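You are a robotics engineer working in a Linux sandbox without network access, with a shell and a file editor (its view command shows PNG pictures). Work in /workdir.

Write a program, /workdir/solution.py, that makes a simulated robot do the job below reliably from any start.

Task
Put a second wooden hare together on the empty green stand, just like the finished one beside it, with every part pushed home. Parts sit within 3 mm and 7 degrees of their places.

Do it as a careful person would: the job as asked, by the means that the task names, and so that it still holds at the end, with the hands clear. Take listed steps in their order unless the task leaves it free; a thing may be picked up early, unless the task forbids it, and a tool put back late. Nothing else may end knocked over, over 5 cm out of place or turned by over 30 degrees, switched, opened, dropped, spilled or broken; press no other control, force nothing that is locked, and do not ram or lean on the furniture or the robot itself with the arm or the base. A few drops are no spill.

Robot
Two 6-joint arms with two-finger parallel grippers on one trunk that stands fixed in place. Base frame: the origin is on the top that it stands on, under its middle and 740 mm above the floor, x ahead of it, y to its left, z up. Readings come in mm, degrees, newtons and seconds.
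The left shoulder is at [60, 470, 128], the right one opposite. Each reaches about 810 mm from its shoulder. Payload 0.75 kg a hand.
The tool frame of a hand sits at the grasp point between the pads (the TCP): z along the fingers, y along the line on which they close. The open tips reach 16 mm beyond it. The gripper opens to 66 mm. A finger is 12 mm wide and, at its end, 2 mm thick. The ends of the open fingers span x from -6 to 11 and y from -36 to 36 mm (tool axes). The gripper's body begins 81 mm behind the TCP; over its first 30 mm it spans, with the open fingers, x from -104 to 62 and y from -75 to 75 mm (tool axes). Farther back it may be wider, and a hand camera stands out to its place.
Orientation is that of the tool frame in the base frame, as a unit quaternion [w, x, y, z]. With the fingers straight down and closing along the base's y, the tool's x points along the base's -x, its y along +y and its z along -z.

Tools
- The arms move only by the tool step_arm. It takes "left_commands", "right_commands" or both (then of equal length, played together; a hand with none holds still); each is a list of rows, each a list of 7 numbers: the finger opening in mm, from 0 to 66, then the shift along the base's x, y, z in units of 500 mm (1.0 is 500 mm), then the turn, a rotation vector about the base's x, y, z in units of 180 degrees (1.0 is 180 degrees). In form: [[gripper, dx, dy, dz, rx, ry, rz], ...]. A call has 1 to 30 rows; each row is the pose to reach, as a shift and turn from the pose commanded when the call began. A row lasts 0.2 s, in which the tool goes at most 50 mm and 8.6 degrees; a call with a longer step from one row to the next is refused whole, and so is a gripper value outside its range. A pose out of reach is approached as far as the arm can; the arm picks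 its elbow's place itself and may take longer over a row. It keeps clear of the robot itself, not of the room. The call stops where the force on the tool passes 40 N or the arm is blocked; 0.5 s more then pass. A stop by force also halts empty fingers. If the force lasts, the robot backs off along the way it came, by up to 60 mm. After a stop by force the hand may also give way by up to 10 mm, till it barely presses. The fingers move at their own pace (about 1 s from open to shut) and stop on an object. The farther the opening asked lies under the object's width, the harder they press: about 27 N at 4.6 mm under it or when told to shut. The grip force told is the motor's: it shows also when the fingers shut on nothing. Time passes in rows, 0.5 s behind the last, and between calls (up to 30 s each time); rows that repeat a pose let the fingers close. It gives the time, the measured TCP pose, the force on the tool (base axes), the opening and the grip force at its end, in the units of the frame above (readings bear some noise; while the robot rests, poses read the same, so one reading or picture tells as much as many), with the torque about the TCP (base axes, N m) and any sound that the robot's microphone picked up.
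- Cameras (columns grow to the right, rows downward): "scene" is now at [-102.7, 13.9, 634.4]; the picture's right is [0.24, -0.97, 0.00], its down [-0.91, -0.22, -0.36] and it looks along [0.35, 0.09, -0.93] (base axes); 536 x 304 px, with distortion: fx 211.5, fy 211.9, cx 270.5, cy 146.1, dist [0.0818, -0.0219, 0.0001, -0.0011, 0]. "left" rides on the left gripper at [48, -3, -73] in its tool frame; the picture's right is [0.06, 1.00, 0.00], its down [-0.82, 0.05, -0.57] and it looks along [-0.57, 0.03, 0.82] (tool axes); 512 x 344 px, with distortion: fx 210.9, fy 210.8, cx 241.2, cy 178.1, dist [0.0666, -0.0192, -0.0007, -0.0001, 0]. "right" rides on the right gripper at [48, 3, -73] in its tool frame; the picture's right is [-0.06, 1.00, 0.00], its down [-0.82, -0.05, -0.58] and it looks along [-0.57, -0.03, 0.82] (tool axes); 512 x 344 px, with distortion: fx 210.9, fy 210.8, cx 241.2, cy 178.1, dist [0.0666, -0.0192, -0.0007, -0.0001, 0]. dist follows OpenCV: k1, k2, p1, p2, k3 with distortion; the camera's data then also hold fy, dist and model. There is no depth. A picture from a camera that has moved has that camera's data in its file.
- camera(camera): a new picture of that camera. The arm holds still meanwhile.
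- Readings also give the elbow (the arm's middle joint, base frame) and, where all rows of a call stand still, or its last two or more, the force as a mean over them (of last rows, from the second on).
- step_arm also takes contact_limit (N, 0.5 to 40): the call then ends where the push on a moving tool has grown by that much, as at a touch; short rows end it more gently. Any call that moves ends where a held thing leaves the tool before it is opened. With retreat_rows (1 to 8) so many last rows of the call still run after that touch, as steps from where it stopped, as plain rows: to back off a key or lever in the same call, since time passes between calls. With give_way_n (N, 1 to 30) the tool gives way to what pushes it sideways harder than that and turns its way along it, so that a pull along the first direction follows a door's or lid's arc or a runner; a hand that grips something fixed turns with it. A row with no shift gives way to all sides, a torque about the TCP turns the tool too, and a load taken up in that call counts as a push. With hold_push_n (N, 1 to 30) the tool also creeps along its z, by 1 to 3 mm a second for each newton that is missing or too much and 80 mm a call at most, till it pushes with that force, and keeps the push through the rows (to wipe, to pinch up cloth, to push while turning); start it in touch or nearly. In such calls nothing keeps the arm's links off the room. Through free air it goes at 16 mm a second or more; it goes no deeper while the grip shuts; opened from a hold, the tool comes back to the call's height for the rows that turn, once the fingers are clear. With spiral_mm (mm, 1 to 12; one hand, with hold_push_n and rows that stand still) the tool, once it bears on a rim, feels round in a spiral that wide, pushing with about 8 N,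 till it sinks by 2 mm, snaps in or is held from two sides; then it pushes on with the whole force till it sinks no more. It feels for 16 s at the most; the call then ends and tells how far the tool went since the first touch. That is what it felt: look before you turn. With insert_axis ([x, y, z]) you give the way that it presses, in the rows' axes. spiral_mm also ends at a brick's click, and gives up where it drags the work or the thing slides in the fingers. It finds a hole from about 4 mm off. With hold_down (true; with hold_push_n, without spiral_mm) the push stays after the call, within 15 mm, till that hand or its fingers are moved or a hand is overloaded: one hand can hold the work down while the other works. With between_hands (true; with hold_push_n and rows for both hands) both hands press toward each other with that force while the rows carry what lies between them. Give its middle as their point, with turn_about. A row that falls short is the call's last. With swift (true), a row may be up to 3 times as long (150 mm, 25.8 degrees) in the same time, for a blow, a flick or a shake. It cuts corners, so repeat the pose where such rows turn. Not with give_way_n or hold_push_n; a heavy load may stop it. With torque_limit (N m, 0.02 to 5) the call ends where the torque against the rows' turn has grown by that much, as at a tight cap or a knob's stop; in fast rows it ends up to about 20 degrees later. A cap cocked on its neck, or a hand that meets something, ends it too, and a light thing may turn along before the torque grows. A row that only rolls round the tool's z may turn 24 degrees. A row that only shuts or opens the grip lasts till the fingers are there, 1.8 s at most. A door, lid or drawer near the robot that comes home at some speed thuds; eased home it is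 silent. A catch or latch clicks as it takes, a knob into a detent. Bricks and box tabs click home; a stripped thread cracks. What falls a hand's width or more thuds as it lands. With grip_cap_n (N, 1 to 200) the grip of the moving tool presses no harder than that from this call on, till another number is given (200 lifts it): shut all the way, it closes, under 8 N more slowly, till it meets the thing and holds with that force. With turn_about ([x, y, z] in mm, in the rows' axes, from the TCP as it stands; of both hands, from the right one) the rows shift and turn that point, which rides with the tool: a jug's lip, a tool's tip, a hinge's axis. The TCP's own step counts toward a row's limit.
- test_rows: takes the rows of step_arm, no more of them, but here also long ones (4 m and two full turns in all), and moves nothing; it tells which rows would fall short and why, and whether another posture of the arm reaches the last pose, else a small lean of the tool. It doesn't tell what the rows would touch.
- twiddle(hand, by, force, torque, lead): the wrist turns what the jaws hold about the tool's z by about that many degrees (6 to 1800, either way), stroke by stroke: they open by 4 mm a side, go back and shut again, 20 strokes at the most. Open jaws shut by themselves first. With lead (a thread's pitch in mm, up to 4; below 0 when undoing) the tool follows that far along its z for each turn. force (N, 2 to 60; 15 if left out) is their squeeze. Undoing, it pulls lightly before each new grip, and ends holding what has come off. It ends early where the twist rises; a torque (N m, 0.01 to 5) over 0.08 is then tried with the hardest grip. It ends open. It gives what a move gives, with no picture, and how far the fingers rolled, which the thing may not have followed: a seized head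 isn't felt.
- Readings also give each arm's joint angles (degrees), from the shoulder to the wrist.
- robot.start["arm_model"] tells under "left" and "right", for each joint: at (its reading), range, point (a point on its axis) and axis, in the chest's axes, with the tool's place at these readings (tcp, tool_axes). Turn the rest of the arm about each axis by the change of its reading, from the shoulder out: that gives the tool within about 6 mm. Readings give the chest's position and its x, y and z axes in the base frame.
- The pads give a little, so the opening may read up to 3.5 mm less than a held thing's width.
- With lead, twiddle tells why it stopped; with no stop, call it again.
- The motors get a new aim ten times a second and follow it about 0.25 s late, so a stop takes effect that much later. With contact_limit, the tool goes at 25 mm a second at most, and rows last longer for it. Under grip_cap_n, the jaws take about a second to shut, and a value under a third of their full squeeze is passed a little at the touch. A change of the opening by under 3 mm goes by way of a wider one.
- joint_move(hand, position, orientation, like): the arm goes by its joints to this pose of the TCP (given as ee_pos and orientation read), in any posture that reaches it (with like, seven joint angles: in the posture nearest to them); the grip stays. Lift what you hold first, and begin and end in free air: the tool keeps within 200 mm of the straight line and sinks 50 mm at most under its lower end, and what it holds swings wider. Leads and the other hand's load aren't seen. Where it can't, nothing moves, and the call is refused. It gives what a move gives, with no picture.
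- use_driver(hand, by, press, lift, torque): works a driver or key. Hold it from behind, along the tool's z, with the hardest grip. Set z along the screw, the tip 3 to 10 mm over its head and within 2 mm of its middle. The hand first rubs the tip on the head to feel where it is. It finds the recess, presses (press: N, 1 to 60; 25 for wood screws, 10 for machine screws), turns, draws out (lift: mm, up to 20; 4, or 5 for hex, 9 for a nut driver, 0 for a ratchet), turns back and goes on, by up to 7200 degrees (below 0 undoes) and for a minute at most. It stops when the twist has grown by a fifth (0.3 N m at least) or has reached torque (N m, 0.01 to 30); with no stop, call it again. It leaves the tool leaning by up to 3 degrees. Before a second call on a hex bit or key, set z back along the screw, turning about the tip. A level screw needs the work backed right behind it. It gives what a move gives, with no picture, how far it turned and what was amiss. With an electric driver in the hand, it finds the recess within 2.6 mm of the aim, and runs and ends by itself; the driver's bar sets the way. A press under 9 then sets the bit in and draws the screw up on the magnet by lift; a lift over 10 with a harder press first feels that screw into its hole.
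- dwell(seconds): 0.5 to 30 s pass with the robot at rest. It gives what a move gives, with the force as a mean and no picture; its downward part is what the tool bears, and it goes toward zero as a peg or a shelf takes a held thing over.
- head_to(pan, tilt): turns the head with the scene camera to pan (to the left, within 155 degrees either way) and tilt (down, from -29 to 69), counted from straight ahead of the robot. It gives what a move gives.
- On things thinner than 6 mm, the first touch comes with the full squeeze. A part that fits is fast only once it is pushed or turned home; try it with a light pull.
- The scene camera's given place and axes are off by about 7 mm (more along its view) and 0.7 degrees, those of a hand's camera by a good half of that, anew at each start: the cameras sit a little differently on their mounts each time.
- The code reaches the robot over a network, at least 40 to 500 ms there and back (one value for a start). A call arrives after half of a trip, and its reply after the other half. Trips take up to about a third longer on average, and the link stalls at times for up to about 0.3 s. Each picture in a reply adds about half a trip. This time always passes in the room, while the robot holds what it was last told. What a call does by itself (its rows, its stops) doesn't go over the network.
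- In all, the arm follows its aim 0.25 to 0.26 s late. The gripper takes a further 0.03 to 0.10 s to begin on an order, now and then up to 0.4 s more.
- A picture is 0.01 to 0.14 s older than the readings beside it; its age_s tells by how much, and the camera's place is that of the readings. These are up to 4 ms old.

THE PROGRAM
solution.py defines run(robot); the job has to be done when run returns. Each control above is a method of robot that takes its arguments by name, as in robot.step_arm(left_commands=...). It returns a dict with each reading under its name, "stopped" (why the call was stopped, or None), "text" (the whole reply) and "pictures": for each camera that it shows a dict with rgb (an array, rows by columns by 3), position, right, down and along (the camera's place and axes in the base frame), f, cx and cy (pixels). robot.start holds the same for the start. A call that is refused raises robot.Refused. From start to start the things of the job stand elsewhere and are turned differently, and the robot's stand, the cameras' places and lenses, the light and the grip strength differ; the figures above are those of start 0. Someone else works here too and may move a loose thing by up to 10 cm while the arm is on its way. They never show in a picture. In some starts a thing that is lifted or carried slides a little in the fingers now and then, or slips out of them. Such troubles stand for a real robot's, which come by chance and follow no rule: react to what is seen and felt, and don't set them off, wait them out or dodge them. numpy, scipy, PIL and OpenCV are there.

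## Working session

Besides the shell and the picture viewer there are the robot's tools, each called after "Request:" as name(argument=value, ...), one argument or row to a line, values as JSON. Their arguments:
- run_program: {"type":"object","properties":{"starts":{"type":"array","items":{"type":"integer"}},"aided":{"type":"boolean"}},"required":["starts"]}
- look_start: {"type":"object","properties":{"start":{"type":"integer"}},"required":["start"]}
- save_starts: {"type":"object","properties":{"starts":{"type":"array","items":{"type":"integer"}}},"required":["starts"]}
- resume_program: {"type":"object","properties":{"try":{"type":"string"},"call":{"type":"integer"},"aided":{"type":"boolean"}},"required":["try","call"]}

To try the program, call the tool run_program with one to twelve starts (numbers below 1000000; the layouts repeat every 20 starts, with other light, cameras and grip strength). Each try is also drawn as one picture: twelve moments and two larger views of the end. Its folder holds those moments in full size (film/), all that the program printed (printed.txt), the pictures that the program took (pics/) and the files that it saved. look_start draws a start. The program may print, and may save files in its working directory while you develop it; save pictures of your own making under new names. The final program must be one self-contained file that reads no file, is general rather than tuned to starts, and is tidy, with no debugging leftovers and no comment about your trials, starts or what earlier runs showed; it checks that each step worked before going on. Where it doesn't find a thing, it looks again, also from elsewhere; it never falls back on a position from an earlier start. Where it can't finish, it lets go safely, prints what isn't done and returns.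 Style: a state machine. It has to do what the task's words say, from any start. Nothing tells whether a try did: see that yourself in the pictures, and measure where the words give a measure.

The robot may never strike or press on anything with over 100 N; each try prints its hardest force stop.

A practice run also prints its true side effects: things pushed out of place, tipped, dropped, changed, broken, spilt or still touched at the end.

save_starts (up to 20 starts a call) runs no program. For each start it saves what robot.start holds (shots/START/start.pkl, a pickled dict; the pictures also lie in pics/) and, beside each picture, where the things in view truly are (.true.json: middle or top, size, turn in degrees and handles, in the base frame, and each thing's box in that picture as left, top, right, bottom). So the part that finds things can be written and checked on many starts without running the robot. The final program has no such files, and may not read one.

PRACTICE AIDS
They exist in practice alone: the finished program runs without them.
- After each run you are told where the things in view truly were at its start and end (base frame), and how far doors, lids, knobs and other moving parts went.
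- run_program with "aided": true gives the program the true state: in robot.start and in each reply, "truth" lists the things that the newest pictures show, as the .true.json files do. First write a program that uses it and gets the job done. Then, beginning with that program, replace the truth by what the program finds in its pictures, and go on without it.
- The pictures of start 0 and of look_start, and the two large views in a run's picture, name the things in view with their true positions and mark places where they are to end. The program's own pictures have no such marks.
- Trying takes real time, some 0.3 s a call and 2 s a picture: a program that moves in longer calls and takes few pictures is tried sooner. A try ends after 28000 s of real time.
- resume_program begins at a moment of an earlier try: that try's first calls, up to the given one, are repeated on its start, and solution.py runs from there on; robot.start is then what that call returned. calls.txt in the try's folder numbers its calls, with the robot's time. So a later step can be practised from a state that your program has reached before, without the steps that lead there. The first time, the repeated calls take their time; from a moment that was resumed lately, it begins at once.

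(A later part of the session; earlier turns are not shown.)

```bash
cd /workdir/src; cat e_arm.py f_room.py
```

```text
# ---------------------------------------------------------------- arms

UPPER_ARM, FOREARM, HAND = np.array([59.55, 0, 300]), 300.0, 199.7
JOINT_RANGE = np.array([[-40, 125], [-55, 70], [2, 178], [-175, 175], [12, 126], [-175, 175]], float)
TOOL_TO_HAND = shift(2.9, 0, 16.5)
MAX_OPENING = 66.0


class Blocked(Exception):
    """A move did not get where it was meant to."""


class Arm:
    """One arm: its kinematics, its calibration, and moves that make up for the play of its joints."""

    def __init__(self, robot, side):
        self.robot, self.side = robot, side
        self.sign = 1.0 if side == "right" else -1.0
        self.shoulder = np.add(robot.start["chest position"], robot.start["arm_model"][side]["point"][1])
        self.offsets = np.zeros(6)
        self.lag, self.looseness = np.zeros(6), np.ones(6)
        self.strain = np.zeros(3)
        self.grip = MAX_OPENING
        self.read(robot.start)
        self.nominal_mount = inverse(self.tool(self.joints)) @ Picture(robot.start["pictures"][side]).pose
        self.mount = self.nominal_mount
        self.camera_to_hand = inverse(self.mount) @ TOOL_TO_HAND
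        self.rest = self.joints_for(shift(330, -430 * self.sign, 270) @ DOWN)
        self.tint = BOARD_TINT
        self.load = None

    def read(self, reply):
        w, x, y, z = reply[self.side + "_orientation"]
        tool = frame(Rotation.from_quat([x, y, z, w]).as_matrix(), reply[self.side + "_ee_pos"])
        told = np.delete(reply[self.side + "_joint angles"], 2)
        joints = self.solve(tool)
        self.joints = joints if np.all(np.abs(joints - told) < 2) else told
        self.opening = reply[self.side + "_gripper_width"]
        self.force = np.array(reply.get(self.side + "_mean force", reply[self.side + "_force"]))
        self.reply = reply

    def links(self, joints):
        """Elbow, wrist and tool frame at these joint angles."""
        waist = shift(*self.shoulder) @ turn(Z, self.sign * joints[0])
        elbow = waist @ turn(Y, joints[1]) @ shift(*UPPER_ARM) @ turn(Y, joints[2] - 90)
        wrist = elbow @ shift(FOREARM) @ turn(X, self.sign * joints[3]) @ turn(Y, joints[4])
        return elbow, wrist, wrist @ turn(X, self.sign * joints[5]) @ shift(HAND) @ turn(Y, 90)

    def tool(self, joints):
        return self.links(joints)[2]

    def solve(self, tool):
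        """Joint angles for a tool frame; nan where it is out of reach."""
        wrist = tool[:3, 3] - HAND * tool[:3, 2] - self.shoulder
        upper = norm(UPPER_ARM)
        cosine = (wrist @ wrist - upper ** 2 - FOREARM ** 2) / (2 * upper * FOREARM)
        if abs(cosine) > 1:
            return np.full(6, np.nan)
        bend = np.arccos(cosine)
        lean = np.arctan2(norm(wrist[:2]), wrist[2]) - np.arctan2(FOREARM * np.sin(bend), upper + FOREARM * cosine)
        crank = np.arctan2(UPPER_ARM[0], UPPER_ARM[2])
        waist, shoulder, elbow = np.degrees([np.arctan2(wrist[1], wrist[0]), lean - crank, bend + crank])
        m = (turn(Z, waist) @ turn(Y, shoulder + elbow - 90)).T[:3, :3] @ (tool @ turn(Y, -90))[:3, :3]
        roll, pitch, spin = np.degrees([np.arctan2(m[1, 0], -m[2, 0]), np.arccos(np.clip(m[0, 0], -1, 1)),
                                        np.arctan2(m[0, 1], m[0, 2])])
        return np.array([self.sign * waist, shoulder, elbow, self.sign * roll, pitch, self.sign * spin])

    def camera_at(self, joints):
        return self.tool(joints + self.offsets) @ self.mount

    def hand_at(self, joints):
        return self.camera_at(joints) @ self.camera_to_hand

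    @property
    def hand(self):
        return self.hand_at(self.joints)

    def joints_for(self, hand):
        return self.solve(hand @ inverse(self.mount @ self.camera_to_hand)) - self.offsets

    def slack(self, joints):
        """Degrees to the nearest joint limit; negative where the posture is out of reach."""
        if np.isnan(joints).any():
            return -1.0
        stretched = joints[2] - 25
        return min(np.min(joints - JOINT_RANGE[:, 0]), np.min(JOINT_RANGE[:, 1] - joints), stretched)

    def levers(self, joints):
        """How far the upper arm and the forearm reach out."""
        shoulder, elbow = np.radians(np.cumsum(joints[1:3]))
        return UPPER_ARM @ [np.cos(shoulder), 0, np.sin(shoulder)], FOREARM * np.sin(elbow)

    def sag(self, joints):
        """By how much each joint sinks from its command under the arm's weight."""
        upper, fore = self.levers(joints)
        return np.array([0, 0.0031 * upper + 0.0017 * fore, 0.0015 * fore, 0, 0, 0])

    def play(self, joints):
        """By how much each joint trails its command; the shoulder's grows with its load."""
        return self.looseness * [0.12, np.clip(0.1 + 0.0016 * sum(self.levers(joints)), 0.4, 0.95), 0.4, 0.2, 0.22, 0.15]

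    def gauge(self):
        """Measures the play of the shoulder and the elbow by rocking them to and fro."""
        swing, lost = np.array([0, -2.8, 2.2, 0, 0, 0]), []
        for sign in (1, -1, 1, -1, 1):
            before = self.joints
            step = difference(self.tool(before + sign * swing), self.tool(before))
            self.call([step / 2, step, step])
            lost.append(np.abs(swing) - np.abs(self.joints - before))
        self.looseness[1:3] *= 0.92 * (np.mean(lost[1:], 0) / 2 / self.play(self.joints))[1:3].clip(0.4, 1.4)
        self.lag = np.where(swing, np.sign(swing) * self.play(self.joints), self.lag)

    def call(self, rows, **options):
        rows = [[float(self.grip), *map(float, np.r_[row[:3] / 500, row[3:] / 180])] for row in rows]
        try:
            reply = self.robot.step_arm(**{self.side + "_commands": rows}, **options)
        except self.robot.Refused as refusal:
            raise Blocked(str(refusal)) from refusal
        self.read(reply)
        if self.load and self.opening < 0.6 * self.load.width:
            raise Blocked(f"the {self.load.kind.name} slipped out of the fingers")
        return reply

    def follow(self, path, pace=45.0, settle=0):
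        """Runs through a list of joint angles, pace mm a row at most, and stays at the last for some rows."""
        aims = [self.joints + self.lag - self.sag(self.joints)]
        for last, joints in zip([self.joints, *path], path):
            self.lag = np.where(np.abs(joints - last) > 0.03, np.sign(joints - last) * self.play(joints), self.lag)
            aims.append(joints + self.lag - self.sag(joints))
        rows = []
        for last, aim in zip(aims, aims[1:]):
            count = 1
            while True:
                poses = [self.tool(last + (aim - last) * k / count) for k in range(count + 1)]
                steps = np.array([difference(b, a) for a, b in zip(poses, poses[1:])])
                excess = max(norm(steps[:, :3]).max() / pace, norm(steps[:, 3:]).max() / 8.2)
                if excess <= 1:
                    break
                count = max(count + 1, int(count * excess))
            rows += poses[1:]
        origin, rows = self.tool(aims[0]), rows + rows[-1:] * settle
        while rows:
            now, rows = rows[:21], rows[21:]
            stopped = self.call([difference(row, origin) for row in now])["stopped"]
            if stopped:
                self.lag = np.zeros(6)
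                raise Blocked(stopped)
            origin = now[-1]

    def line(self, hand, step=8.0):
        """Joint angles along the straight line from here to a pose of the hand."""
        start = self.hand
        change = difference(hand, start)
        count = int(max(norm(change[:3]) / step, norm(change[3:]) / 6)) + 1
        path = [self.joints_for(nudge(start, change * (k + 1) / count)) for k in range(count)]
        if np.isnan(path).any():
            raise Blocked("out of reach")
        return path

    def glide(self, hand, pace=15.0):
        self.follow(self.line(hand, min(pace, 8)), pace, 1)

    def correct(self, hand, point, spread):
        """One small move of a point of the hand toward where it should be.

        Every joint that moves adds some scatter, and one that turns back through its play adds more,
        so only those are moved that are worth it.
        """
        here, before = self.hand, self.joints
        error = difference(hand, here, point) / spread
        effect = np.array([difference(self.hand_at(before + 0.1 * e), here, point) / 0.1 / spread for e in np.eye(6)]).T
        options, backlash = [], 0.05 + 0.25 * self.play(before)
        for moved in map(np.array, product((True, False), repeat=6)):
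            columns, step = effect[:, moved], np.zeros(6)
            step[moved] = np.linalg.solve(columns.T @ columns + 0.02 * np.eye(moved.sum()), columns.T @ error)
            scatter = moved * np.where(step * self.lag > 0, 0.02, backlash)
            options.append((np.sum((error - effect @ step) ** 2) + np.sum((effect * scatter) ** 2), step))
        step = min(options, key=itemgetter(0))[1]
        if step.any():
            self.follow([before + step])

    def creep(self, hand, way, point=(0, 0, 0), stride=2.0, push=3.5, spread=0.4):
        """Inches along a way toward a pose of the hand, keeping a point of it on that line.

        A hand that is held up only pushes straight on, till it is push mm behind its orders. Returns the distance left.
        """
        def remaining():
            return difference(hand, self.hand, point)[:3] @ way

        spread = np.r_[spread + 0.3 * np.abs(way), 0.8, 0.8, 0.8]
        behind, left = 0.0, remaining()
        for _ in range(int(max(left, 0) / stride + push) + 7):
            bearing = self.force @ way < -3.5
            if left < 0.7 or behind > (push if bearing else push + 4):
                break
            step = min(left, stride)
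            self.correct(shift(*step * way) @ self.hand if behind > 1 else shift(*(step - left) * way) @ hand, point, spread)
            done, left = left - remaining(), remaining()
            behind = behind + step - done if done < 0.6 * step else behind / 3
        self.strain = self.strain + behind * way
        return left

    def relax(self):
        """Takes back the orders that the hand could not follow, so that it stops pressing."""
        strain, self.strain = self.strain, np.zeros(3)
        if norm(strain) > 1:
            self.call([np.r_[-strain, 0, 0, 0]])
        height = self.hand[2, 3]
        for _ in range(6):
            if self.force[2] > 4.5 and self.hand[2, 3] < height + 0.6:
                self.call([np.r_[2.5 * Z, 0, 0, 0]])

        self.grip = float(np.clip(opening, 0, MAX_OPENING))
        self.call([np.zeros(6)])

    def shapes(self, joints=None, opening=None):
        """The hand, the forearm and what the hand holds, as they would be at these joint angles."""
        joints = self.joints if joints is None else joints
        elbow, _, tool = self.links(joints + self.offsets)
        hand = tool @ self.mount @ self.camera_to_hand
        held = [(self.load.kind.shape, hand @ self.load.in_hand)] if self.load else []
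        return hand_shapes(hand, self.opening if opening is None else opening) + [(FOREARM_SHAPE, elbow)] + held

    def look(self):
        """Takes a picture, whose pose also tells where the joints have settled."""
        picture = Picture(self.robot.camera(camera=self.side)["pictures"][self.side], self.tint)
        settled = self.solve(picture.pose @ inverse(self.nominal_mount)) - self.joints
        if np.all(np.abs(settled) < 2):
            self.joints = self.joints + settled
        picture.arm, picture.joints, picture.opening = self, self.joints, self.opening
        return self.place(picture)

    def place(self, picture):
        """Gives one of this arm's pictures its pose according to the calibration."""
        picture.pose = self.camera_at(picture.joints)
        picture.riders = hand_shapes(self.camera_to_hand, picture.opening)[:2]
        return picture

    def viewpoint(self, target, azimuth, elevation, distance, squint=27):
        """The pose of the hand whose camera sees a point so many degrees off the fingers' direction."""
        hand = turn(Z, azimuth) @ turn(Y, elevation + squint - 90) @ DOWN
        eye = target - distance * (turn(Z, azimuth) @ turn(Y, elevation))[:3, 0]
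        return shift(*(eye - (hand @ inverse(self.camera_to_hand))[:3, 3])) @ hand

    def find_fingers(self, pictures):
        """Measures how the camera sits on the hand, from the open fingers in its pictures."""
        view = copy.copy(pictures[0])
        view.pose, view.riders = np.eye(4), []
        view.image = np.mean([picture.image for picture in pictures], 0)
        view.paints = np.broadcast_to(np.uint8(255 / (1 + (view.image.mean(2) / 105) ** 6)), view.paints.shape)
        ends, roots = fingers(round(view.opening, 1))
        pose = inverse(self.nominal_mount) @ TOOL_TO_HAND
        pose = shortlist([view], ends, [shift(z=depth) @ pose for depth in range(-20, 21, 2)], grid(16, 1.5), 1)[0]
        for reaches in ((8, 6, 4), (4, 3, 2, 2)):
            pose = fit([view], ends, pose, stiffness((4, 4, 4, 0.2, 0.2, 0.2)), [(roots, pose)], reaches).pose
        self.camera_to_hand = pose
        self.mount = TOOL_TO_HAND @ inverse(pose)


def calibrate(arms, sightings, stand):
    """Finds joint offsets and camera mounts under which all sightings show the stand in one place.

    A sighting is an arm, its joint angles, the stand's pose in its camera, and a weighting matrix.
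    """
    seats = [TOOL_TO_HAND @ inverse(arm.camera_to_hand) for arm in arms]
    spread = np.r_[np.tile([1, 1, 1, 2.5, 1.5, 2, 1.5, 1.5, 1.5, 0.4, 0.4, 0.4], len(arms)), 10, 10, 3]

    def misfit(values):
        for arm, seat, own in zip(arms, seats, values[:-3].reshape(-1, 12)):
            arm.offsets, arm.mount = own[:6], nudge(seat, own[6:], inverse(seat)[:3, 3])
        pose = nudge(stand, np.r_[values[-3:-1], 0, 0, 0, values[-1]])
        errors = [weight @ difference(arm.camera_at(joints) @ seen, pose, STAND.middle)
                  for arm, joints, seen, weight in sightings]
        return np.concatenate([*errors, values / spread])

    values = least_squares(misfit, np.zeros(len(spread)), loss="soft_l1", xtol=1e-4).x
    misfit(values)
    return nudge(stand, np.r_[values[-3:-1], 0, 0, 0, values[-1]])
# ---------------------------------------------------------------- the room

# The table, and the space behind and beside the robot, which the arms stay out of.
BOUNDS = Shape([(piece, OAK) for piece in (
    box(-900, 900, -1200, 1200, -50, 0), box(-900, -230, -1200, 1200, 0, 900),
    box(-900, 900, 620, 1200, 0, 150), box(-900, 900, -1200, -620, 0, 150))])
BOUNDS.skin = np.zeros((0, 3))
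# Views of a point: elevation, distance beyond the one that is wished for, and squint.
LOOKOUTS = [(30, 0, 27), (45, 0, 27), (60, 10, 27), (30, 35, 27), (45, 40, 27), (60, 50, 27), (75, 40, 27), (60, 110, 27),
            (80, 120, 27), *product((20, 32), (20, 50, 80, 120), (12,)), (45, 80, 12), (45, 120, 12)]


@dataclass(eq=False)
class Part:
    kind: Kind
    pose: np.ndarray                # where it lies
    certainty: np.ndarray           # information matrix of that pose
    engaged: bool = False           # whether it sits in a slot or on a peg
    in_hand: np.ndarray = None      # while it is held: its pose in the hand's frame,
    width: float = 0.0              # and the opening of the fingers

    @property
    def middle(self):
        return carry(self.pose, self.kind.shape.middle)


class Room:
    """What is known to stand where, and the ways that keep clear of it."""

    def __init__(self, arms):
        self.arms = arms
        self.stand = self.board = self.model = None
        self.loose, self.unknown = [], []
        self.fitted, self.hare = [], STAND

    def set_fitted(self, fitted):
        self.fitted, self.hare = fitted, assembly(fitted)

    def free_seats(self, kind):
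        return [number for number in range(len(kind.seats)) if (kind, number) not in self.fitted]

    def missing(self):
        """The kinds of which a part is needed but not yet found."""
        return [kind for kind in KINDS if sum(part.kind is kind for part in self.loose) < len(self.free_seats(kind))]

    def floor(self):
        return [(BOUNDS, np.eye(4))] + [(BOARD, self.board)] * (self.board is not None)

    def things(self, without=None):
        standing = [(self.hare, self.stand), (FINISHED_HARE, self.model)]
        standing += [(part.kind.shape, part.pose) for part in self.loose if part is not without and part.in_hand is None]
        return [thing for thing in standing if thing[1] is not None]

    def other(self, arm):
        return self.arms[self.arms[0] is arm]

    def fixtures(self):
        return [(TRUNK, np.eye(4))] + [(ARM_BASE, shift(*arm.shoulder[:2])) for arm in self.arms]

    def obstacles(self, without=None):
        unknown = [(UNKNOWN_PART, shift(*spot[:2])) for spot in self.unknown]
        return self.floor() + self.things(without) + self.fixtures() + unknown

    def support(self, points):
        """Height of the table, the board or the stand under each point."""
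        def over(shape, pose):
            return (np.abs(carry(inverse(pose), points)[..., :2]) < shape.high[:2]).all(-1)

        return np.maximum(over(BOARD, self.board) * BOARD_TOP, over(STAND, self.stand) * STAND_TOP)

    def laid(self, shape, pose):
        """A pose raised or lowered till the shape touches what is under it."""
        points = carry(pose, shape.skin)
        return shift(z=(self.support(points) - points[:, 2]).max()) @ pose

    def route(self, arm, goal, margin):
        """Postures that lead to the goal clear of everything, or None."""
        def raised(joints, height):
            hand = arm.hand_at(joints)
            inward = unit(np.r_[(arm.shoulder - hand[:3, 3])[:2], 0])
            for pull in range(0, 200, 20):
                lifted = arm.joints_for(shift(*(height * Z + pull * inward)) @ hand)
                if lifted[2] > 30:
                    lifted[5] = joints[5] if abs(lifted[5] - joints[5]) > 90 else lifted[5]
                    return lifted.clip(JOINT_RANGE[:, 0] + 3, JOINT_RANGE[:, 1] - 3)
            return joints

        def clear(a, b):
            sweep = np.abs(b - a) @ [9, 8, 7, 4, 4, 2]
            for share in np.random.default_rng(0).permutation(np.linspace(0, 1, int(sweep / 20) + 2)):
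                shapes = arm.shapes(a + (b - a) * share, opening)
                need = min(margin, *(gap + norm(difference(shapes[0][1], hand)[:3]) / 8 for hand, gap in ends))
                if clearance(shapes, obstacles, need) < need:
                    return False
            return True

        opening = max(arm.opening, arm.grip)
        obstacles = self.obstacles() + self.other(arm).shapes()
        ends = [(arm.hand_at(joints), clearance(arm.shapes(joints, opening), obstacles) - 2) for joints in (arm.joints, goal)]
        if ends[1][1] < -4:
            return None
        if clear(arm.joints, goal):
            return [goal]
        heights = (0, 40, 80, 130, 190, 250)
        ups = {h: raised(arm.joints, h) if h else arm.joints for h in heights}
        downs = {h: raised(goal, h) if h else goal for h in heights}
        can_rise = lru_cache(None)(lambda h: not h or clear(arm.joints, ups[h]))
        can_sink = lru_cache(None)(lambda h: not h or clear(downs[h], goal))
        for up, down in sorted(product(heights, heights), key=sum)[1:]:
            if can_rise(up) and can_sink(down) and clear(ups[up], downs[down]):
                return [ups[up]] * (up > 0) + [downs[down]] * (down > 0) + [goal]
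        chance = np.random.default_rng(0)
        for _ in range(100):
            via = arm.joints + (goal - arm.joints) * chance.random(6) + chance.normal([0, -12, -12, 0, 0, 0], 12)
            if arm.slack(via) > 3 and clear(arm.joints, via) and clear(via, goal):
                return [via, goal]
        return None

    def go(self, arm, goal, *margins):
        """Brings an arm to a posture, keeping the first of these margins that it can."""
        routes = (self.route(arm, goal, margin) for margin in margins if arm.slack(goal) > 0)
        route = next(filter(None, routes), None)
        if route is None:
            raise Blocked("no clear way")
        arm.follow(route, settle=2)
        if norm(difference(arm.hand, arm.hand_at(goal))[:3]) > 25:
            raise Blocked("the arm fell short")

    def park(self, arm):
        if np.abs(arm.joints - arm.rest).max() > 4:
            self.go(arm, arm.rest, 30, 18, 10, 4)

    def park_both(self):
        """Parks the arms, first the one that has a wide way out."""
        for arm in sorted(self.arms, key=lambda arm: (self.route(arm, arm.rest, 30) is None, -arm.hand[2, 3])):
            self.park(arm)

    def travel(self, arm, hand, margin=18.0):
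        """Parks the other arm and brings this one to a pose of the hand."""
        self.park(self.other(arm))
        self.go(arm, arm.joints_for(hand), margin, 0.6 * margin)

    def hidden(self, point, eye, others):
        """Whether one of these things stands between an eye and a point."""
        for shape, pose in others:
            back = inverse(pose)
            if any(ray_depth(piece, carry(back, eye), carry(back, [point]))[0] < 0.9 for piece in shape.pieces):
                return True
        return False

    def lookouts(self, arms, point, eyes, others, distance, elevation, busy=()):
        """Arms and postures for a close look at a point: first those that add most to the views from these eyes."""
        options, obstacles = [], self.obstacles() + list(busy)
        for arm, azimuth, (slope, extra, squint) in product(arms, range(0, 360, 20), LOOKOUTS):
            hand = arm.viewpoint(point, azimuth, slope, distance + extra, squint)
            joints, eye = arm.joints_for(hand), carry(hand, inverse(arm.camera_to_hand)[:3, 3])
            if arm.slack(joints) > 5:
                apart = [angle_between(eye - point, earlier - point) for earlier in eyes]
                apart = min([70] + apart + [180 - angle for angle in apart])
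                cost = extra / 30 + abs(slope - elevation) / 25 - apart / 12 + np.abs(joints - arm.joints).max() / 120
                options.append((cost, arm, joints, eye))
        for _, arm, joints, eye in sorted(options, key=itemgetter(0)):
            if not self.hidden(point, eye, others) and clearance(arm.shapes(joints, MAX_OPENING), obstacles, 18) >= 18:
                yield arm, joints
```

```bash
cd /workdir/src; cat g_planner.py; 
```

```text
# ---------------------------------------------------------------- choosing grasps

APPROACH = 45.0
HOVER = 20.0
DETOUR = 8.0


def cheapest(options, bound, cost, limit=np.inf):
    """The least cost under limit and its option, given a quick lower bound of the cost."""
    best = np.inf, None
    for least, option in sorted(((bound(*option), option) for option in options), key=itemgetter(0)):
        if least >= min(limit, best[0]):
            break
        price = cost(*option)
        if price < min(limit, best[0]):
            best = price, option
    return best


class Planner:
    """Works out how to take up one part and where to bring it: to a seat, or to a spot for a new grip."""

    def __init__(self, room, part, spots, setbacks):
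        self.room, self.part, self.kind, self.setbacks = room, part, part.kind, setbacks
        self.obstacles = room.obstacles(part)
        self.holds = list(product(room.arms, self.kind.grasps))
        self.targets = [(number, spin) for number in room.free_seats(self.kind) for spin in spins(self.kind.turns)]
        self.stopovers = [(room.laid(self.kind.shape, shift(*spot) @ spin @ resting(self.kind.shape, up)), cost)
                          for up, cost in self.kind.rests if np.isfinite(cost) for spot in spots for spin in spins(12)]
        for name in ("taking", "seat_bound", "seating", "onward_bound", "onward"):
            setattr(self, name, lru_cache(None)(getattr(self, name)))

    def awkwardness(self, arm, hand, *more):
        """The cost of having the hand at these poses, which lie close together; inf where it cannot be."""
        if hand[2, 2] > -0.4:
            return np.inf
        postures = [arm.joints_for(pose) for pose in (hand, *more)]
        slack = min(arm.slack(joints) for joints in postures)
        if slack < 3 or np.ptp(postures, axis=0).max() > 90:
            return np.inf
        misses = [difference(hand, tried) / [30, 30, 30, 20, 20, 20] for which, tried in self.setbacks if which is arm]
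        return max(0, 1 - slack / 20) * 2 + sum(8 * np.exp(-miss @ miss) for miss in misses)

    def tightness(self, arm, hand, opening, obstacles):
        """The cost of coming to a pose along the fingers, between these things."""
        as_read = hand @ inverse(arm.tool(arm.joints_for(hand)) @ TOOL_TO_HAND)
        floor, gap = clearance(hand_shapes(hand, opening), obstacles[:2], 2), 8.0
        for back in (0, 15, APPROACH):
            shapes = arm.shapes(arm.joints_for(hand @ shift(z=-back)), opening)[:4]
            gap = min(gap, clearance(shapes[:1], obstacles[2:], 8), clearance(shapes[1:], obstacles, 14) - 6,
                      clearance(shapes, [(TRUNK, as_read)], 8))
        return np.inf if min(gap, floor) < -2 else (1 - gap / 8) ** 2 * 4 + max(0, 1 - floor) * 4

    def handling(self, arm, grasp, pose):
        """The cost and the finger opening for taking the part from a pose, or for leaving it there."""
        hand = pose @ grasp.hand
        cost = self.awkwardness(arm, hand, hand @ shift(z=-APPROACH), shift(z=30) @ hand)
        best = np.inf, 0
        for spare, extra in ((18, 0), (11, 0.6), (7, 1.5)) if np.isfinite(cost) else ():
            if best[0] > extra:
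                opening = min(grasp.width + spare, MAX_OPENING)
                best = min(best, (self.tightness(arm, hand, opening, self.obstacles) + extra, opening))
        return cost + best[0], best[1]

    def taking(self, arm, grasp):
        return self.handling(arm, grasp, self.part.pose)

    def seated(self, number, spin):
        return self.room.stand @ self.kind.seats[number] @ spin

    def fitting(self, arm, grasp, pose):
        """The cost of bringing the part into this seated pose."""
        hand = pose @ grasp.hand
        hover = pose @ shift(*-(self.kind.travel + HOVER) * self.kind.way) @ grasp.hand
        cost = self.awkwardness(arm, hand, hover, hand @ shift(z=-APPROACH))
        if np.isinf(cost):
            return cost
        hare = [(self.room.hare, self.room.stand)]
        shut, opened = hand_shapes(hand, grasp.width), hand_shapes(hand, grasp.width + 5)
        gap = min(clearance([shut[0], opened[0]], hare, 2), clearance(opened[1:], hare, 8) - 5)
        others = [thing for thing in self.obstacles if thing[0] is not self.room.hare]
        return cost + self.tightness(arm, hand, grasp.width + 5, others) + (np.inf if gap < -1 else max(0, 1 - gap) * 3)

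    def seat_bound(self, arm, grasp):
        return min(self.awkwardness(arm, self.seated(*target) @ grasp.hand) for target in self.targets)

    def seating(self, arm, grasp):
        """The cost of the best seat for this grasp, and that seat's number and spin."""
        return cheapest(self.targets, lambda *target: self.awkwardness(arm, self.seated(*target) @ grasp.hand),
                        lambda *target: self.fitting(arm, grasp, self.seated(*target)))

    def direct_bound(self, arm, grasp, pose):
        seat = self.seat_bound(arm, grasp)
        return seat if np.isinf(seat) else seat + grasp.cost + self.awkwardness(arm, pose @ grasp.hand)

    def direct(self, pose):
        """The cost of the best way from a pose straight to a seat, and its arm and grasp."""
        def cost(arm, grasp):
            seat = self.seating(arm, grasp)[0]
            return seat if np.isinf(seat) else seat + grasp.cost + self.handling(arm, grasp, pose)[0]

        return cheapest(self.holds, lambda arm, grasp: self.direct_bound(arm, grasp, pose), cost)

    def unfinished(self, stop):
        """The cost of a stopover that will take yet another one."""
        return 40 + angle_between(self.stopovers[stop][0][:3, 2], Z) / 10

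    def onward_bound(self, stop):
        return min(self.unfinished(stop), *(self.direct_bound(*hold, self.stopovers[stop][0]) for hold in self.holds))

    def onward(self, stop):
        return min(self.unfinished(stop), self.direct(self.stopovers[stop][0])[0])

    def detour(self, holds, limit):
        """The cost of the best way over a stopover for holds (arm, grasp, cost so far), and the hold and the stop."""
        def bound(arm, grasp, spent, stop):
            pose, risk = self.stopovers[stop]
            cost = spent + DETOUR + risk + self.awkwardness(arm, pose @ grasp.hand)
            return cost + self.onward_bound(stop) if cost < limit else np.inf

        def cost(arm, grasp, spent, stop):
            pose, risk = self.stopovers[stop]
            cost = spent + DETOUR + risk + self.handling(arm, grasp, pose)[0]
            return cost + self.onward(stop) if cost < limit else np.inf

        return cheapest([(*hold, stop) for hold in holds for stop in range(len(self.stopovers))], bound, cost, limit)

    def first_grip(self):
        """The arm, the grasp and the opening with which to take up the part, or None."""
        cost, hold = self.direct(self.part.pose)
        if cost > DETOUR + 2:
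            holds = [(arm, grasp, grasp.cost / 2 + self.taking(arm, grasp)[0]) for arm, grasp in self.holds]
            holds = sorted((hold for hold in holds if np.isfinite(hold[2])), key=itemgetter(2))
            hold = self.detour(holds[:40], cost)[1] or hold
        return hold and (*hold[:2], self.taking(*hold[:2])[1])

    def destination(self, arm, planned, may_fit):
        """For the part as it sits in this hand: a seat's number and spin, or else a pose to set it down in."""
        grasp = Grasp(inverse(self.part.in_hand), self.part.width, 0)
        if norm(difference(grasp.hand, planned.hand) / [4, 4, 4, 8, 8, 8]) < 1:
            grasp = planned
        cost, target = self.seating(arm, grasp) if may_fit else (np.inf, None)
        choice = self.detour([(arm, grasp, 0)], cost)[1] if cost > DETOUR + 4 else None
        return (None, self.stopovers[choice[-1]][0]) if choice else (target, None)
```

```bash
cd /workdir/src; cat h_finder.py
```

```text
# ---------------------------------------------------------------- finding things

ON_TABLE = (20, 20, 1, 0.3, 0.3, 20)
NEARBY = (4, 4, 3, 0.6, 0.6, 2.5)
IN_FINGERS = (1.2, 0.6, 1.2, 1.5, 3, 1.5)
# Scores of a fit: for a thing that is known to be there, for one that may not be, and for one that leaves no doubt.
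FAINT, SEEN, PLAIN = 0.14, 0.22, 0.4
PART_PAINTS = sorted({kind.paint for kind in KINDS})
FIELD = np.stack(np.meshgrid(np.arange(-100, 560, 4.0), np.arange(-480, 481, 4.0), [0.0], indexing="ij"), -1)[:, :, 0]
# Views of the stand for the right arm, mirrored for the left: shift of the aim, azimuth, elevation, distance.
SURVEY = (((0, 0), 60, 65, 270), ((0, 0), 10, 60, 230), ((20, -130), 0, 75, 290), ((0, -120), 90, 65, 280),
          ((0, 0), 90, 88, 240), ((0, 0), 130, 50, 250), ((40, -40), 185, 65, 260), ((30, -130), 180, 80, 280))


class Finder:
    """Takes the pictures and keeps the room's knowledge up to date."""

    def __init__(self, robot, room):
        self.robot, self.room = robot, room
        self.head_error, self.head_tint = np.eye(4), BOARD_TINT
        self.clutter = 0

    def overview(self, pan=0):
        """A picture from the head, with both arms out of the way."""
        self.room.park_both()
        self.robot.head_to(pan=pan, tilt=68)
        picture = Picture(self.robot.camera(camera="scene")["pictures"]["scene"], self.head_tint)
        picture.pose = self.head_error @ picture.pose
        picture.bystanders = [shape for arm in self.room.arms for shape in arm.shapes()] + self.room.fixtures()
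        return picture

    def look_at(self, point, earlier=(), others=(), distance=190, elevation=45):
        """A list with a close picture of a point, from a side that adds to the earlier ones; empty if there is no way."""
        room, eyes = self.room, [picture.pose[:3, 3] for picture in earlier]
        for arm, joints in islice(room.lookouts(room.arms, point, eyes, others, distance, elevation), 5):
            try:
                arm.grip = MAX_OPENING
                room.park(room.other(arm))
                room.go(arm, joints, 20)
                return [arm.look()]
            except Blocked:
                continue
        return []

    def look_round(self, point, count, others=(), distance=190, elevation=45):
        pictures = []
        for _ in range(count):
            pictures += self.look_at(point, pictures, others, distance, elevation)
        return pictures

    # ---- the stand, the finished hare and the board

    def find_stands(self, picture):
        """Finds the empty stand and the finished hare roughly. Returns whether it did."""
        count, labels, stats, centres = cv2.connectedComponentsWithStats(np.uint8(picture.paints[GREEN] > 127))
        places = [picture.on_level(centres[k], STAND_TOP) for k in range(1, count) if stats[k, cv2.CC_STAT_AREA] > 60]
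        places = [place for place in places if norm(place) < 800]
        found = []
        for shape, reach in ((STAND, 20), (FINISHED_HARE, 60)):
            poses = [shift(*place[:2]) @ spin for place in places for spin in spins(24)]
            poses = shortlist([picture], shape, poses, grid(reach, 4), 4, band=6)
            best = poses and best_fit([picture], shape, poses, stiffness((9, 9, 6, 0.7, 0.7, 9)), reaches=(3, 2, 1.5))
            if not best or best.score < FAINT:
                return False
            found.append(levelled(best.pose))
            places = [place for place in places if norm((place - found[0][:3, 3])[:2]) > 70]
        stand, self.room.model = found
        # From this far off the empty stand looks much the same from either end; it faces as the finished one does.
        self.room.stand = max((stand @ spin for spin in spins(2)), key=lambda pose: pose[:3, 0] @ self.room.model[:3, 0])
        self.room.board = self.room.stand @ shift(5)
        return True

    def calibrate(self):
        """Looks at the stand from many sides with each hand. Returns the pictures, or None if it saw too little."""
        room, sightings, pictures = self.room, [], []
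        first_guess = room.stand
        for arm in room.arms:
            arm.find_fingers([arm.look()])
            own = []
            for (dx, dy), azimuth, elevation, distance in SURVEY:
                target = room.stand[:3, 3] + [dx, dy * arm.sign, 10]
                try:
                    room.travel(arm, arm.viewpoint(target, azimuth * arm.sign, elevation, distance), 35)
                except Blocked:
                    continue
                picture, others = arm.look(), [(FINISHED_HARE, room.model)]
                own.append(picture)
                if len(own) == 1:
                    arm.gauge()
                pose = slide([picture], STAND, room.stand, grid(60, 4), others, 7)[1]
                found = fit([picture], STAND, pose, stiffness((15, 15, 15, 4, 4, 4)), others, (10, 7, 5, 3, 2, 1.5, 1.5))
                if found.score > 0.35 and found.count > 80:
                    weight = np.linalg.cholesky(loosened(found.information / 2, [0.3] * 3 + [0.15] * 3)).T
                    sightings.append((arm, picture.joints, inverse(picture.pose) @ found.pose, weight))
                    room.stand = calibrate(room.arms, sightings, first_guess)
            if sum(sighting[0] is arm for sighting in sightings) < 4:
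                return None
            arm.find_fingers(own)
            room.stand = calibrate(room.arms, sightings, first_guess)
            arm.tint = board_tint([arm.place(picture) for picture in own], room.stand @ shift(5))
            pictures += own
        for picture in pictures:
            picture.arm.place(picture).balance(picture.arm.tint)
        correction = room.stand @ inverse(first_guess)
        room.model = correction @ room.model
        room.board = self.measure(pictures, BOARD, correction @ room.board)
        pictures.insert(0, self.calibrate_head())
        room.model = self.measure(pictures, FINISHED_HARE, room.model)
        return pictures

    def calibrate_head(self):
        """Corrects the head camera's pose and tint by the stand and the board. Returns its picture."""
        picture, things = self.overview(), joined([(BOARD, self.room.board), (STAND, self.room.stand)])
        pose = slide([picture], things, np.eye(4), grid(40, 3), band=6)[1]
        error = inverse(fit([picture], things, pose, stiffness((9, 9, 9, 0.8, 0.8, 1)), reaches=(4, 3, 2, 1.5, 1.5)).pose)
        picture.pose, self.head_error = error @ picture.pose, error @ self.head_error
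        self.head_tint = board_tint([picture], self.room.board)
        picture.balance(self.head_tint)
        return picture

    def measure(self, pictures, shape, pose, reach=24):
        """The pose of one of the big things that stand level on the table."""
        others = [thing for thing in self.room.things() if thing[0] is not shape]
        pose = slide(pictures, shape, pose, grid(reach, 3), others, 4)[1]
        return levelled(fit(pictures, shape, pose, stiffness(ON_TABLE), others, (8, 5, 3, 2, 1.5)).pose)

    # ---- loose parts

    def take_stock(self):
        """Forgets the parts that are no longer where they were, and follows the stand. Returns the overview."""
        room, picture = self.room, self.overview()
        room.stand = levelled(room.stand)
        room.loose = [part for part in room.loose
                      if vote([picture], [part.kind.paint], part.middle + grid(7, 2)[None], []).max() > 0.2]
        pose = slide([picture], room.hare, room.stand, grid(120, 4), band=6)[1]
        if norm(difference(pose, room.stand)[:3]) > 12:
            room.stand = shortlist([picture], room.hare, [pose @ spin for spin in spins(36)], grid(12, 3), 1, band=6)[0]
            room.stand = self.measure([picture] + self.look_round(room.stand[:3, 3], 2, distance=260), room.hare, room.stand)
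        if not room.missing():
            self.clutter = maximum_filter(self.blobs([picture]), (1, 5, 5)).clip(0)
        return picture

    def blobs(self, pictures):
        """For each paint of the parts, how much it stands out at each point of the field."""
        room = self.room
        ground, known = FIELD + room.support(FIELD)[..., None] * Z, room.things() + [(BOARD, room.board)]
        votes = np.max([vote(pictures, PART_PAINTS, ground + height * Z, known) for height in (6, 20)], 0)
        return gaussian_filter(votes, (0, 1.3, 1.3)) - gaussian_filter(votes, (0, 12, 12))

    def spots(self, pictures, clutter):
        """Places that show the paint of a missing part, the likeliest first: strength, point and kinds."""
        room, spots, blobs = self.room, [], self.blobs(pictures) - clutter
        for layer, row, column in np.argwhere((blobs == maximum_filter(blobs, (1, 9, 9))) & (blobs > 0.1)):
            point, kinds = FIELD[row, column], [kind for kind in room.missing() if kind.paint == PART_PAINTS[layer]]
            if kinds and all(norm((point - arm.shoulder)[:2]) > ARM_BASE.high[0] + 15 for arm in room.arms):
                spots.append((blobs[layer, row, column], point + (room.support(point) + 12) * Z, kinds))
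        for slot in RACK_SLOTS if EAR in room.missing() else ():
            point = carry(room.board @ slot, EAR.shape.middle)
            if all(norm(part.middle - point) > 10 for part in room.loose):
                spots.append((0.12 + 2 * vote(pictures, [EAR.paint], point + grid(3, 1.5)[None], []).max(), point, [EAR]))
        return sorted(spots, key=itemgetter(0), reverse=True)

    def search(self, pictures, patience, clutter=0):
        """Inspects the likeliest spots till all parts are known, or till too many spots have held none."""
        room, tried = self.room, []
        while room.missing() and patience:
            spots = [(strength, point, kinds) for strength, point, kinds in self.spots(pictures, clutter)
                     if not any(paint == kinds[0].paint and norm(point - earlier) < 20 for paint, earlier in tried)]
            if not spots:
                break
            room.unknown = [point for strength, point, _ in spots if strength > 0.3]
            _, point, kinds = spots[0]
            tried.append((kinds[0].paint, point))
            patience -= not self.inspect(point, kinds)
        room.unknown = []

    def sweep(self):
        """Hand pictures that together cover the table round the board."""
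        points = [carry(self.room.board, [x, y, 0]) for y, x in product((-300, -100, 100, 300), (-120, 120))]
        return [picture for point in points for picture in self.look_at(point, distance=280, elevation=70)]

    def inspect(self, point, kinds):
        """Looks at a spot from two sides and notes the part that lies there. Returns whether there is one."""
        room = self.room
        others = room.things() + room.fixtures()
        pictures = self.look_round(point, 2, others)
        for picture in pictures:
            picture.paints = picture.paints * (1 - cover(picture, room.things()))
        if not pictures:
            return False
        options = [(self.identify(pictures, kind, point), kind) for kind in kinds]
        found, kind = max(options, key=lambda option: evidence(option[0]))
        for other in kinds if FAINT < found.score < PLAIN and len(pictures) > 1 else ():
            propped = self.identify_propped(pictures, other, point)
            if propped.score > 0.3 and evidence(propped) > evidence(found) + 10:
                found, kind = propped, other
        if found.score < SEEN or found.count < 40:
            return False
        room.loose.append(self.squared(Part(kind, found.pose, loosened(found.information, (2.5, 2.5, 2, 0.7, 0.7, 0.7)))))
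        return True

    def identify(self, pictures, kind, point):
        """The best fit of a kind of part near a point, among all the ways in which it can lie."""
        room, shape = self.room, kind.shape
        beyond = np.abs(carry(inverse(room.board), point)[:2]) - BOARD.high[:2]
        outward = room.board[:3, beyond.argmax()] * np.sign(carry(inverse(room.board), point)[beyond.argmax()])
        attitudes = [spin @ resting(shape, up) for up, _ in kind.rests for spin in spins(18)]
        if abs(beyond.max()) < 50:
            attitudes += [turn(np.cross(Z, outward), lean) @ pose for lean in (10, 22) for pose in attitudes[:18]]
        poses = [shift(*point[:2]) @ attitude for attitude in attitudes]
        for reach, step, keep in ((32, 4, 30), (4.5, 1.5, 8)):
            poses = shortlist(pictures, shape, [room.laid(shape, pose) for pose in poses], grid(reach, step), keep, band=1 + step / 2)
        if kind is EAR:
            poses += [slide(pictures, shape, room.board @ slot, grid(6, 1.5))[1] for slot in RACK_SLOTS
                      if norm(carry(room.board @ slot, shape.middle) - point) < 30]
        return self.refine(pictures, shape, poses, stiffness((6, 6, 2, 8, 8, 12)))

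    def identify_propped(self, pictures, kind, point):
        """The best fit of a kind of part near a point, in any attitude in which something may prop it up."""
        shape = kind.shape
        place = shift(*triangulate(pictures, kind.paint, point, 0.7 * shape.radius))
        poses = [place @ frame(attitude, -attitude @ shape.middle) for attitude in Rotation.random(700, 0).as_matrix()]
        poses = shortlist(pictures, shape, poses, cloud(14, 4.5), 16, band=4)
        poses = [nudge(pose, np.r_[0, 0, 0, lean], shape.middle) for pose in poses for lean in cloud(12, 12)]
        found = self.refine(pictures, shape, shortlist(pictures, shape, poses, cloud(5, 2), 10), stiffness((6, 6, 6, 12, 12, 12)))
        gap = clearance([(shape, found.pose)], self.room.floor() + self.room.things())
        return found if -6 < gap < 5 else found._replace(score=0)

    def refine(self, pictures, shape, poses, prior):
        """The best fit near one of these poses, or turned from there about the shape's own axis."""
        others = self.room.things() + [(BOARD, self.room.board)]
        found = best_fit(pictures, shape, poses, prior, others, (5, 3, 2, 1.5))
        found = best_fit(pictures, shape, [found.pose @ spin for spin in spins(12)], prior, others, (5, 3, 2, 1.5))
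        return fit(pictures, shape, found.pose, prior, others, (2.5, 1.5, 1.5))

    def squared(self, part):
        """The feet and the collar are alike on both faces, and an ear in the rack is turned just as the rack is."""
        if part.kind in (FEET, COLLAR) and part.pose[2, 2] < 0:
            part.pose = nudge(part.pose, np.r_[0, 0, 0, 180 * part.pose[:3, 0]], part.kind.shape.middle)
        for slot in RACK_SLOTS if part.kind is EAR else ():
            error = difference(self.room.board @ slot, part.pose, EAR.shape.middle)
            if norm(error[:3]) < 8 and angle_between(part.pose[:3, 2], Z) < 20:
                part.pose = nudge(part.pose, error * [0, 0, 0, 1, 1, 1], EAR.shape.middle)
                part.certainty = part.certainty + stiffness((99, 99, 99, 0.5, 0.5, 0.5))
                part.engaged = True
        return part

    def see_loose(self, arm, part):
        """Refines a loose part's pose from where the hand is. Returns the score of the fit."""
        picture, shape = arm.look(), part.kind.shape
        others = self.room.things(part) + [(BOARD, self.room.board)]
        found = best_fit([picture], shape, [part.pose, slide([picture], shape, part.pose, grid(7, 1), others)[1]],
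                         part.certainty, others)
        part.pose, part.certainty = found.pose, loosened(found.information, (0.7, 0.7, 0.7, 0.3, 0.3, 0.3))
        self.squared(part)
        return found.score

    def free_spots(self, picture, part):
        """Flat places with room round them, where a part can be set down."""
        room, spots = self.room, []
        things = room.things(part) + room.fixtures()
        holders = carry(room.board, [piece.middle for piece in BOARD.pieces[1:]])
        for x, y in product((-135, -45, 45, 135), range(-220, 221, 40)):
            spot = carry(room.board, [x, y, 0])
            firm = abs(x) < BOARD.high[0] or vote([picture], [OAK], spot + grid(40, 8)[None], []).min() > 0.1
            gap = min(clearance([(UNKNOWN_PART, shift(*spot))], things, 60), norm(holders - spot).min() - 50)
            if firm and gap > 10:
                spots.append((abs(spot[1]) / 4 - gap, spot))
        return [spot for _, spot in sorted(spots, key=itemgetter(0))[:6]]

    # ---- the held part and the hare

    def post_watcher(self, arm, point, hands, earlier):
        """Brings the other camera to see a point from a new side, clear of this arm at these poses. Returns its arm."""
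        room = self.room
        busy = [shape for hand in hands for shape in arm.shapes(arm.joints_for(hand), arm.opening + 16)]
        others = room.things() + room.fixtures() + arm.shapes(arm.joints_for(hands[0]))[:4]
        eyes = [arm.camera_at(arm.joints)[:3, 3], *earlier]
        for watcher, joints in islice(room.lookouts([room.other(arm)], point, eyes, others, 165, 27, busy), 4):
            try:
                watcher.grip = MAX_OPENING
                room.go(watcher, joints, 20)
                return watcher
            except Blocked:
                continue
        return None

    def watch(self, arm, watcher):
        """Pictures from the hand that watches, if there is one, and from the hand at work."""
        pictures = [hand.look() for hand in (watcher, arm) if hand]
        if watcher:
            pictures[0].bystanders = arm.shapes()[:4]
        return self.agree(pictures, arm.shapes()[4:])

    def find_hare(self, picture, others):
        """The pose in which a picture shows the unfinished hare, or None."""
        room = self.room
        others = [*others, *(thing for thing in room.things() if thing[0] is not room.hare)]
        found = fit([picture], room.hare, room.stand, stiffness(NEARBY), others)
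        if found.score < PLAIN:
            planes = grid(16, 1.6), grid(12, 1.5) @ picture.pose[:3, :3].T
            poses = [slide([picture], room.hare, room.stand, offsets, others)[1] for offsets in planes]
            found = best_fit([picture], room.hare, [found.pose, *poses], stiffness(NEARBY), others)
        return found.pose if found.score > FAINT and found.count > 40 else None

    def agree(self, pictures, others=()):
        """Takes the hare's pose from the last picture, and corrects the poses of the other pictures by it."""
        room, kept = self.room, pictures[-1:]
        for picture in pictures[::-1]:
            pose = self.find_hare(picture, others)
            if pose is not None and picture is pictures[-1]:
                room.stand = pose
            elif pose is not None:
                picture.pose = room.stand @ inverse(pose) @ picture.pose
                kept.insert(0, picture)
        return kept

    def view_hare(self, point, count, distance, without=None):
        """Pictures of a point of the hare from several sides."""
        room = self.room
        others = [(assembly([entry for entry in room.fitted if entry != without]), room.stand)] if without else []
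        return self.agree(self.look_round(point, count, others + room.things()[1:] + room.fixtures(), distance, 30))

    def see_held(self, pictures, part):
        """Measures how a part sits in the fingers of the hand that took the last picture, also after it has slid."""
        hand, shape = pictures[-1].arm.hand, part.kind.shape
        others, prior = self.room.things() + [(BOARD, self.room.board)], stiffness(IN_FINGERS, hand)
        expected = hand @ part.in_hand

        def merit(option):
            change = difference(option.pose, expected, shape.middle)
            return evidence(option) - 8 - norm(change[:3]) / 2 - norm(change[3:]) / 5 if option.score > 0.3 else -np.inf

        found = fit(pictures, shape, expected, prior, others)
        if found.score < PLAIN:
            offsets = grid(14, 1.5)[:, [0, 2, 1]] @ hand[:3, :3].T
            poses = (nudge(expected, np.r_[0, 0, 0, angle * hand[:3, 1]], shape.middle) for angle in range(-48, 49, 6))
            moved = max((fit(pictures, shape, pose, prior, others) for pose in shortlist(pictures, shape, poses, offsets, 3, others, 1.2)),
                        key=merit)
            found = moved if merit(moved) > evidence(found) else found
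        if part.kind in (BODY, HEAD):
            backward = fit(pictures, shape, found.pose @ turn(Z, 180), prior, others)
            found = backward if evidence(backward) > evidence(found) + 10 else found
        part.pose = found.pose if found.score > FAINT else expected
        if part.kind is EGG:
            self.see_peg(pictures, part, others)
        part.in_hand = inverse(hand) @ part.pose

    def see_peg(self, pictures, egg, others):
        """Finds how the egg's square peg is turned, which its round shell does not show."""
        poses = [egg.pose @ turn(Z, angle) for angle in sorted(range(-40, 41, 10), key=abs)]
        found = best_fit(pictures, EGG_PEG, poses, stiffness((0.3, 0.3, 0.3, 0.3, 0.3, 15), egg.pose),
                         others + [(EGG_SHELL, egg.pose)], (3, 2, 2, 1.5, 1.5))
        egg.pose = egg.pose @ turn(Z, heading(inverse(egg.pose) @ found.pose))

    def see_seat(self, arm, watcher, number):
        """Measures the held part and its seat together. Returns the seat's pose."""
        room, part, pictures = self.room, arm.load, self.watch(arm, watcher)
        self.see_held(pictures, part)
        host, others = HOSTS.get(part.kind), room.things()[1:]
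        if host:
            others.append((assembly([entry for entry in room.fitted if entry[0] is not host]), room.stand))
        shape, place = (host.shape, host.seats[0]) if host else (room.hare, np.eye(4))
        guesses = [(shape, room.stand @ place, stiffness((1, 1, 1, 0.5, 0.5, 3 if host else 0.5))),
                   (part.kind.shape, part.pose, stiffness(IN_FINGERS, arm.hand))]
        base, held = fit_together(pictures, guesses, others, (3, 2, 1.5))
        if min(base.score, held.score) < FAINT:
            raise Blocked(f"lost sight of the {part.kind.name} or its seat")
        part.pose, part.in_hand = held.pose, inverse(arm.hand) @ held.pose
        return base.pose @ inverse(place) @ part.kind.seats[number]

    def judge(self, pictures, kind, number):
        """Measures one part of the hare against the rest. Returns its fit, and how far it stands out of its seat."""
        room, seat = self.room, kind.seats[number]
        rest = assembly([entry for entry in room.fitted if entry != (kind, number)])
        prior = stiffness(np.r_[0.8 + 3 * np.abs(kind.way), 3, 3, 4], room.stand @ seat)
        results = []
        for out in range(0, int(kind.travel) + 5, 4):
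            guesses = [(rest, room.stand, stiffness(NEARBY)), (kind.shape, room.stand @ seat @ shift(*-out * kind.way), prior)]
            stand, found = fit_together(pictures, guesses, room.things()[1:])
            results.append((found, -(inverse(stand.pose @ seat) @ found.pose)[:3, 3] @ kind.way))
            if found.score > PLAIN:
                break
        return max(results, key=lambda result: evidence(result[0]))
```

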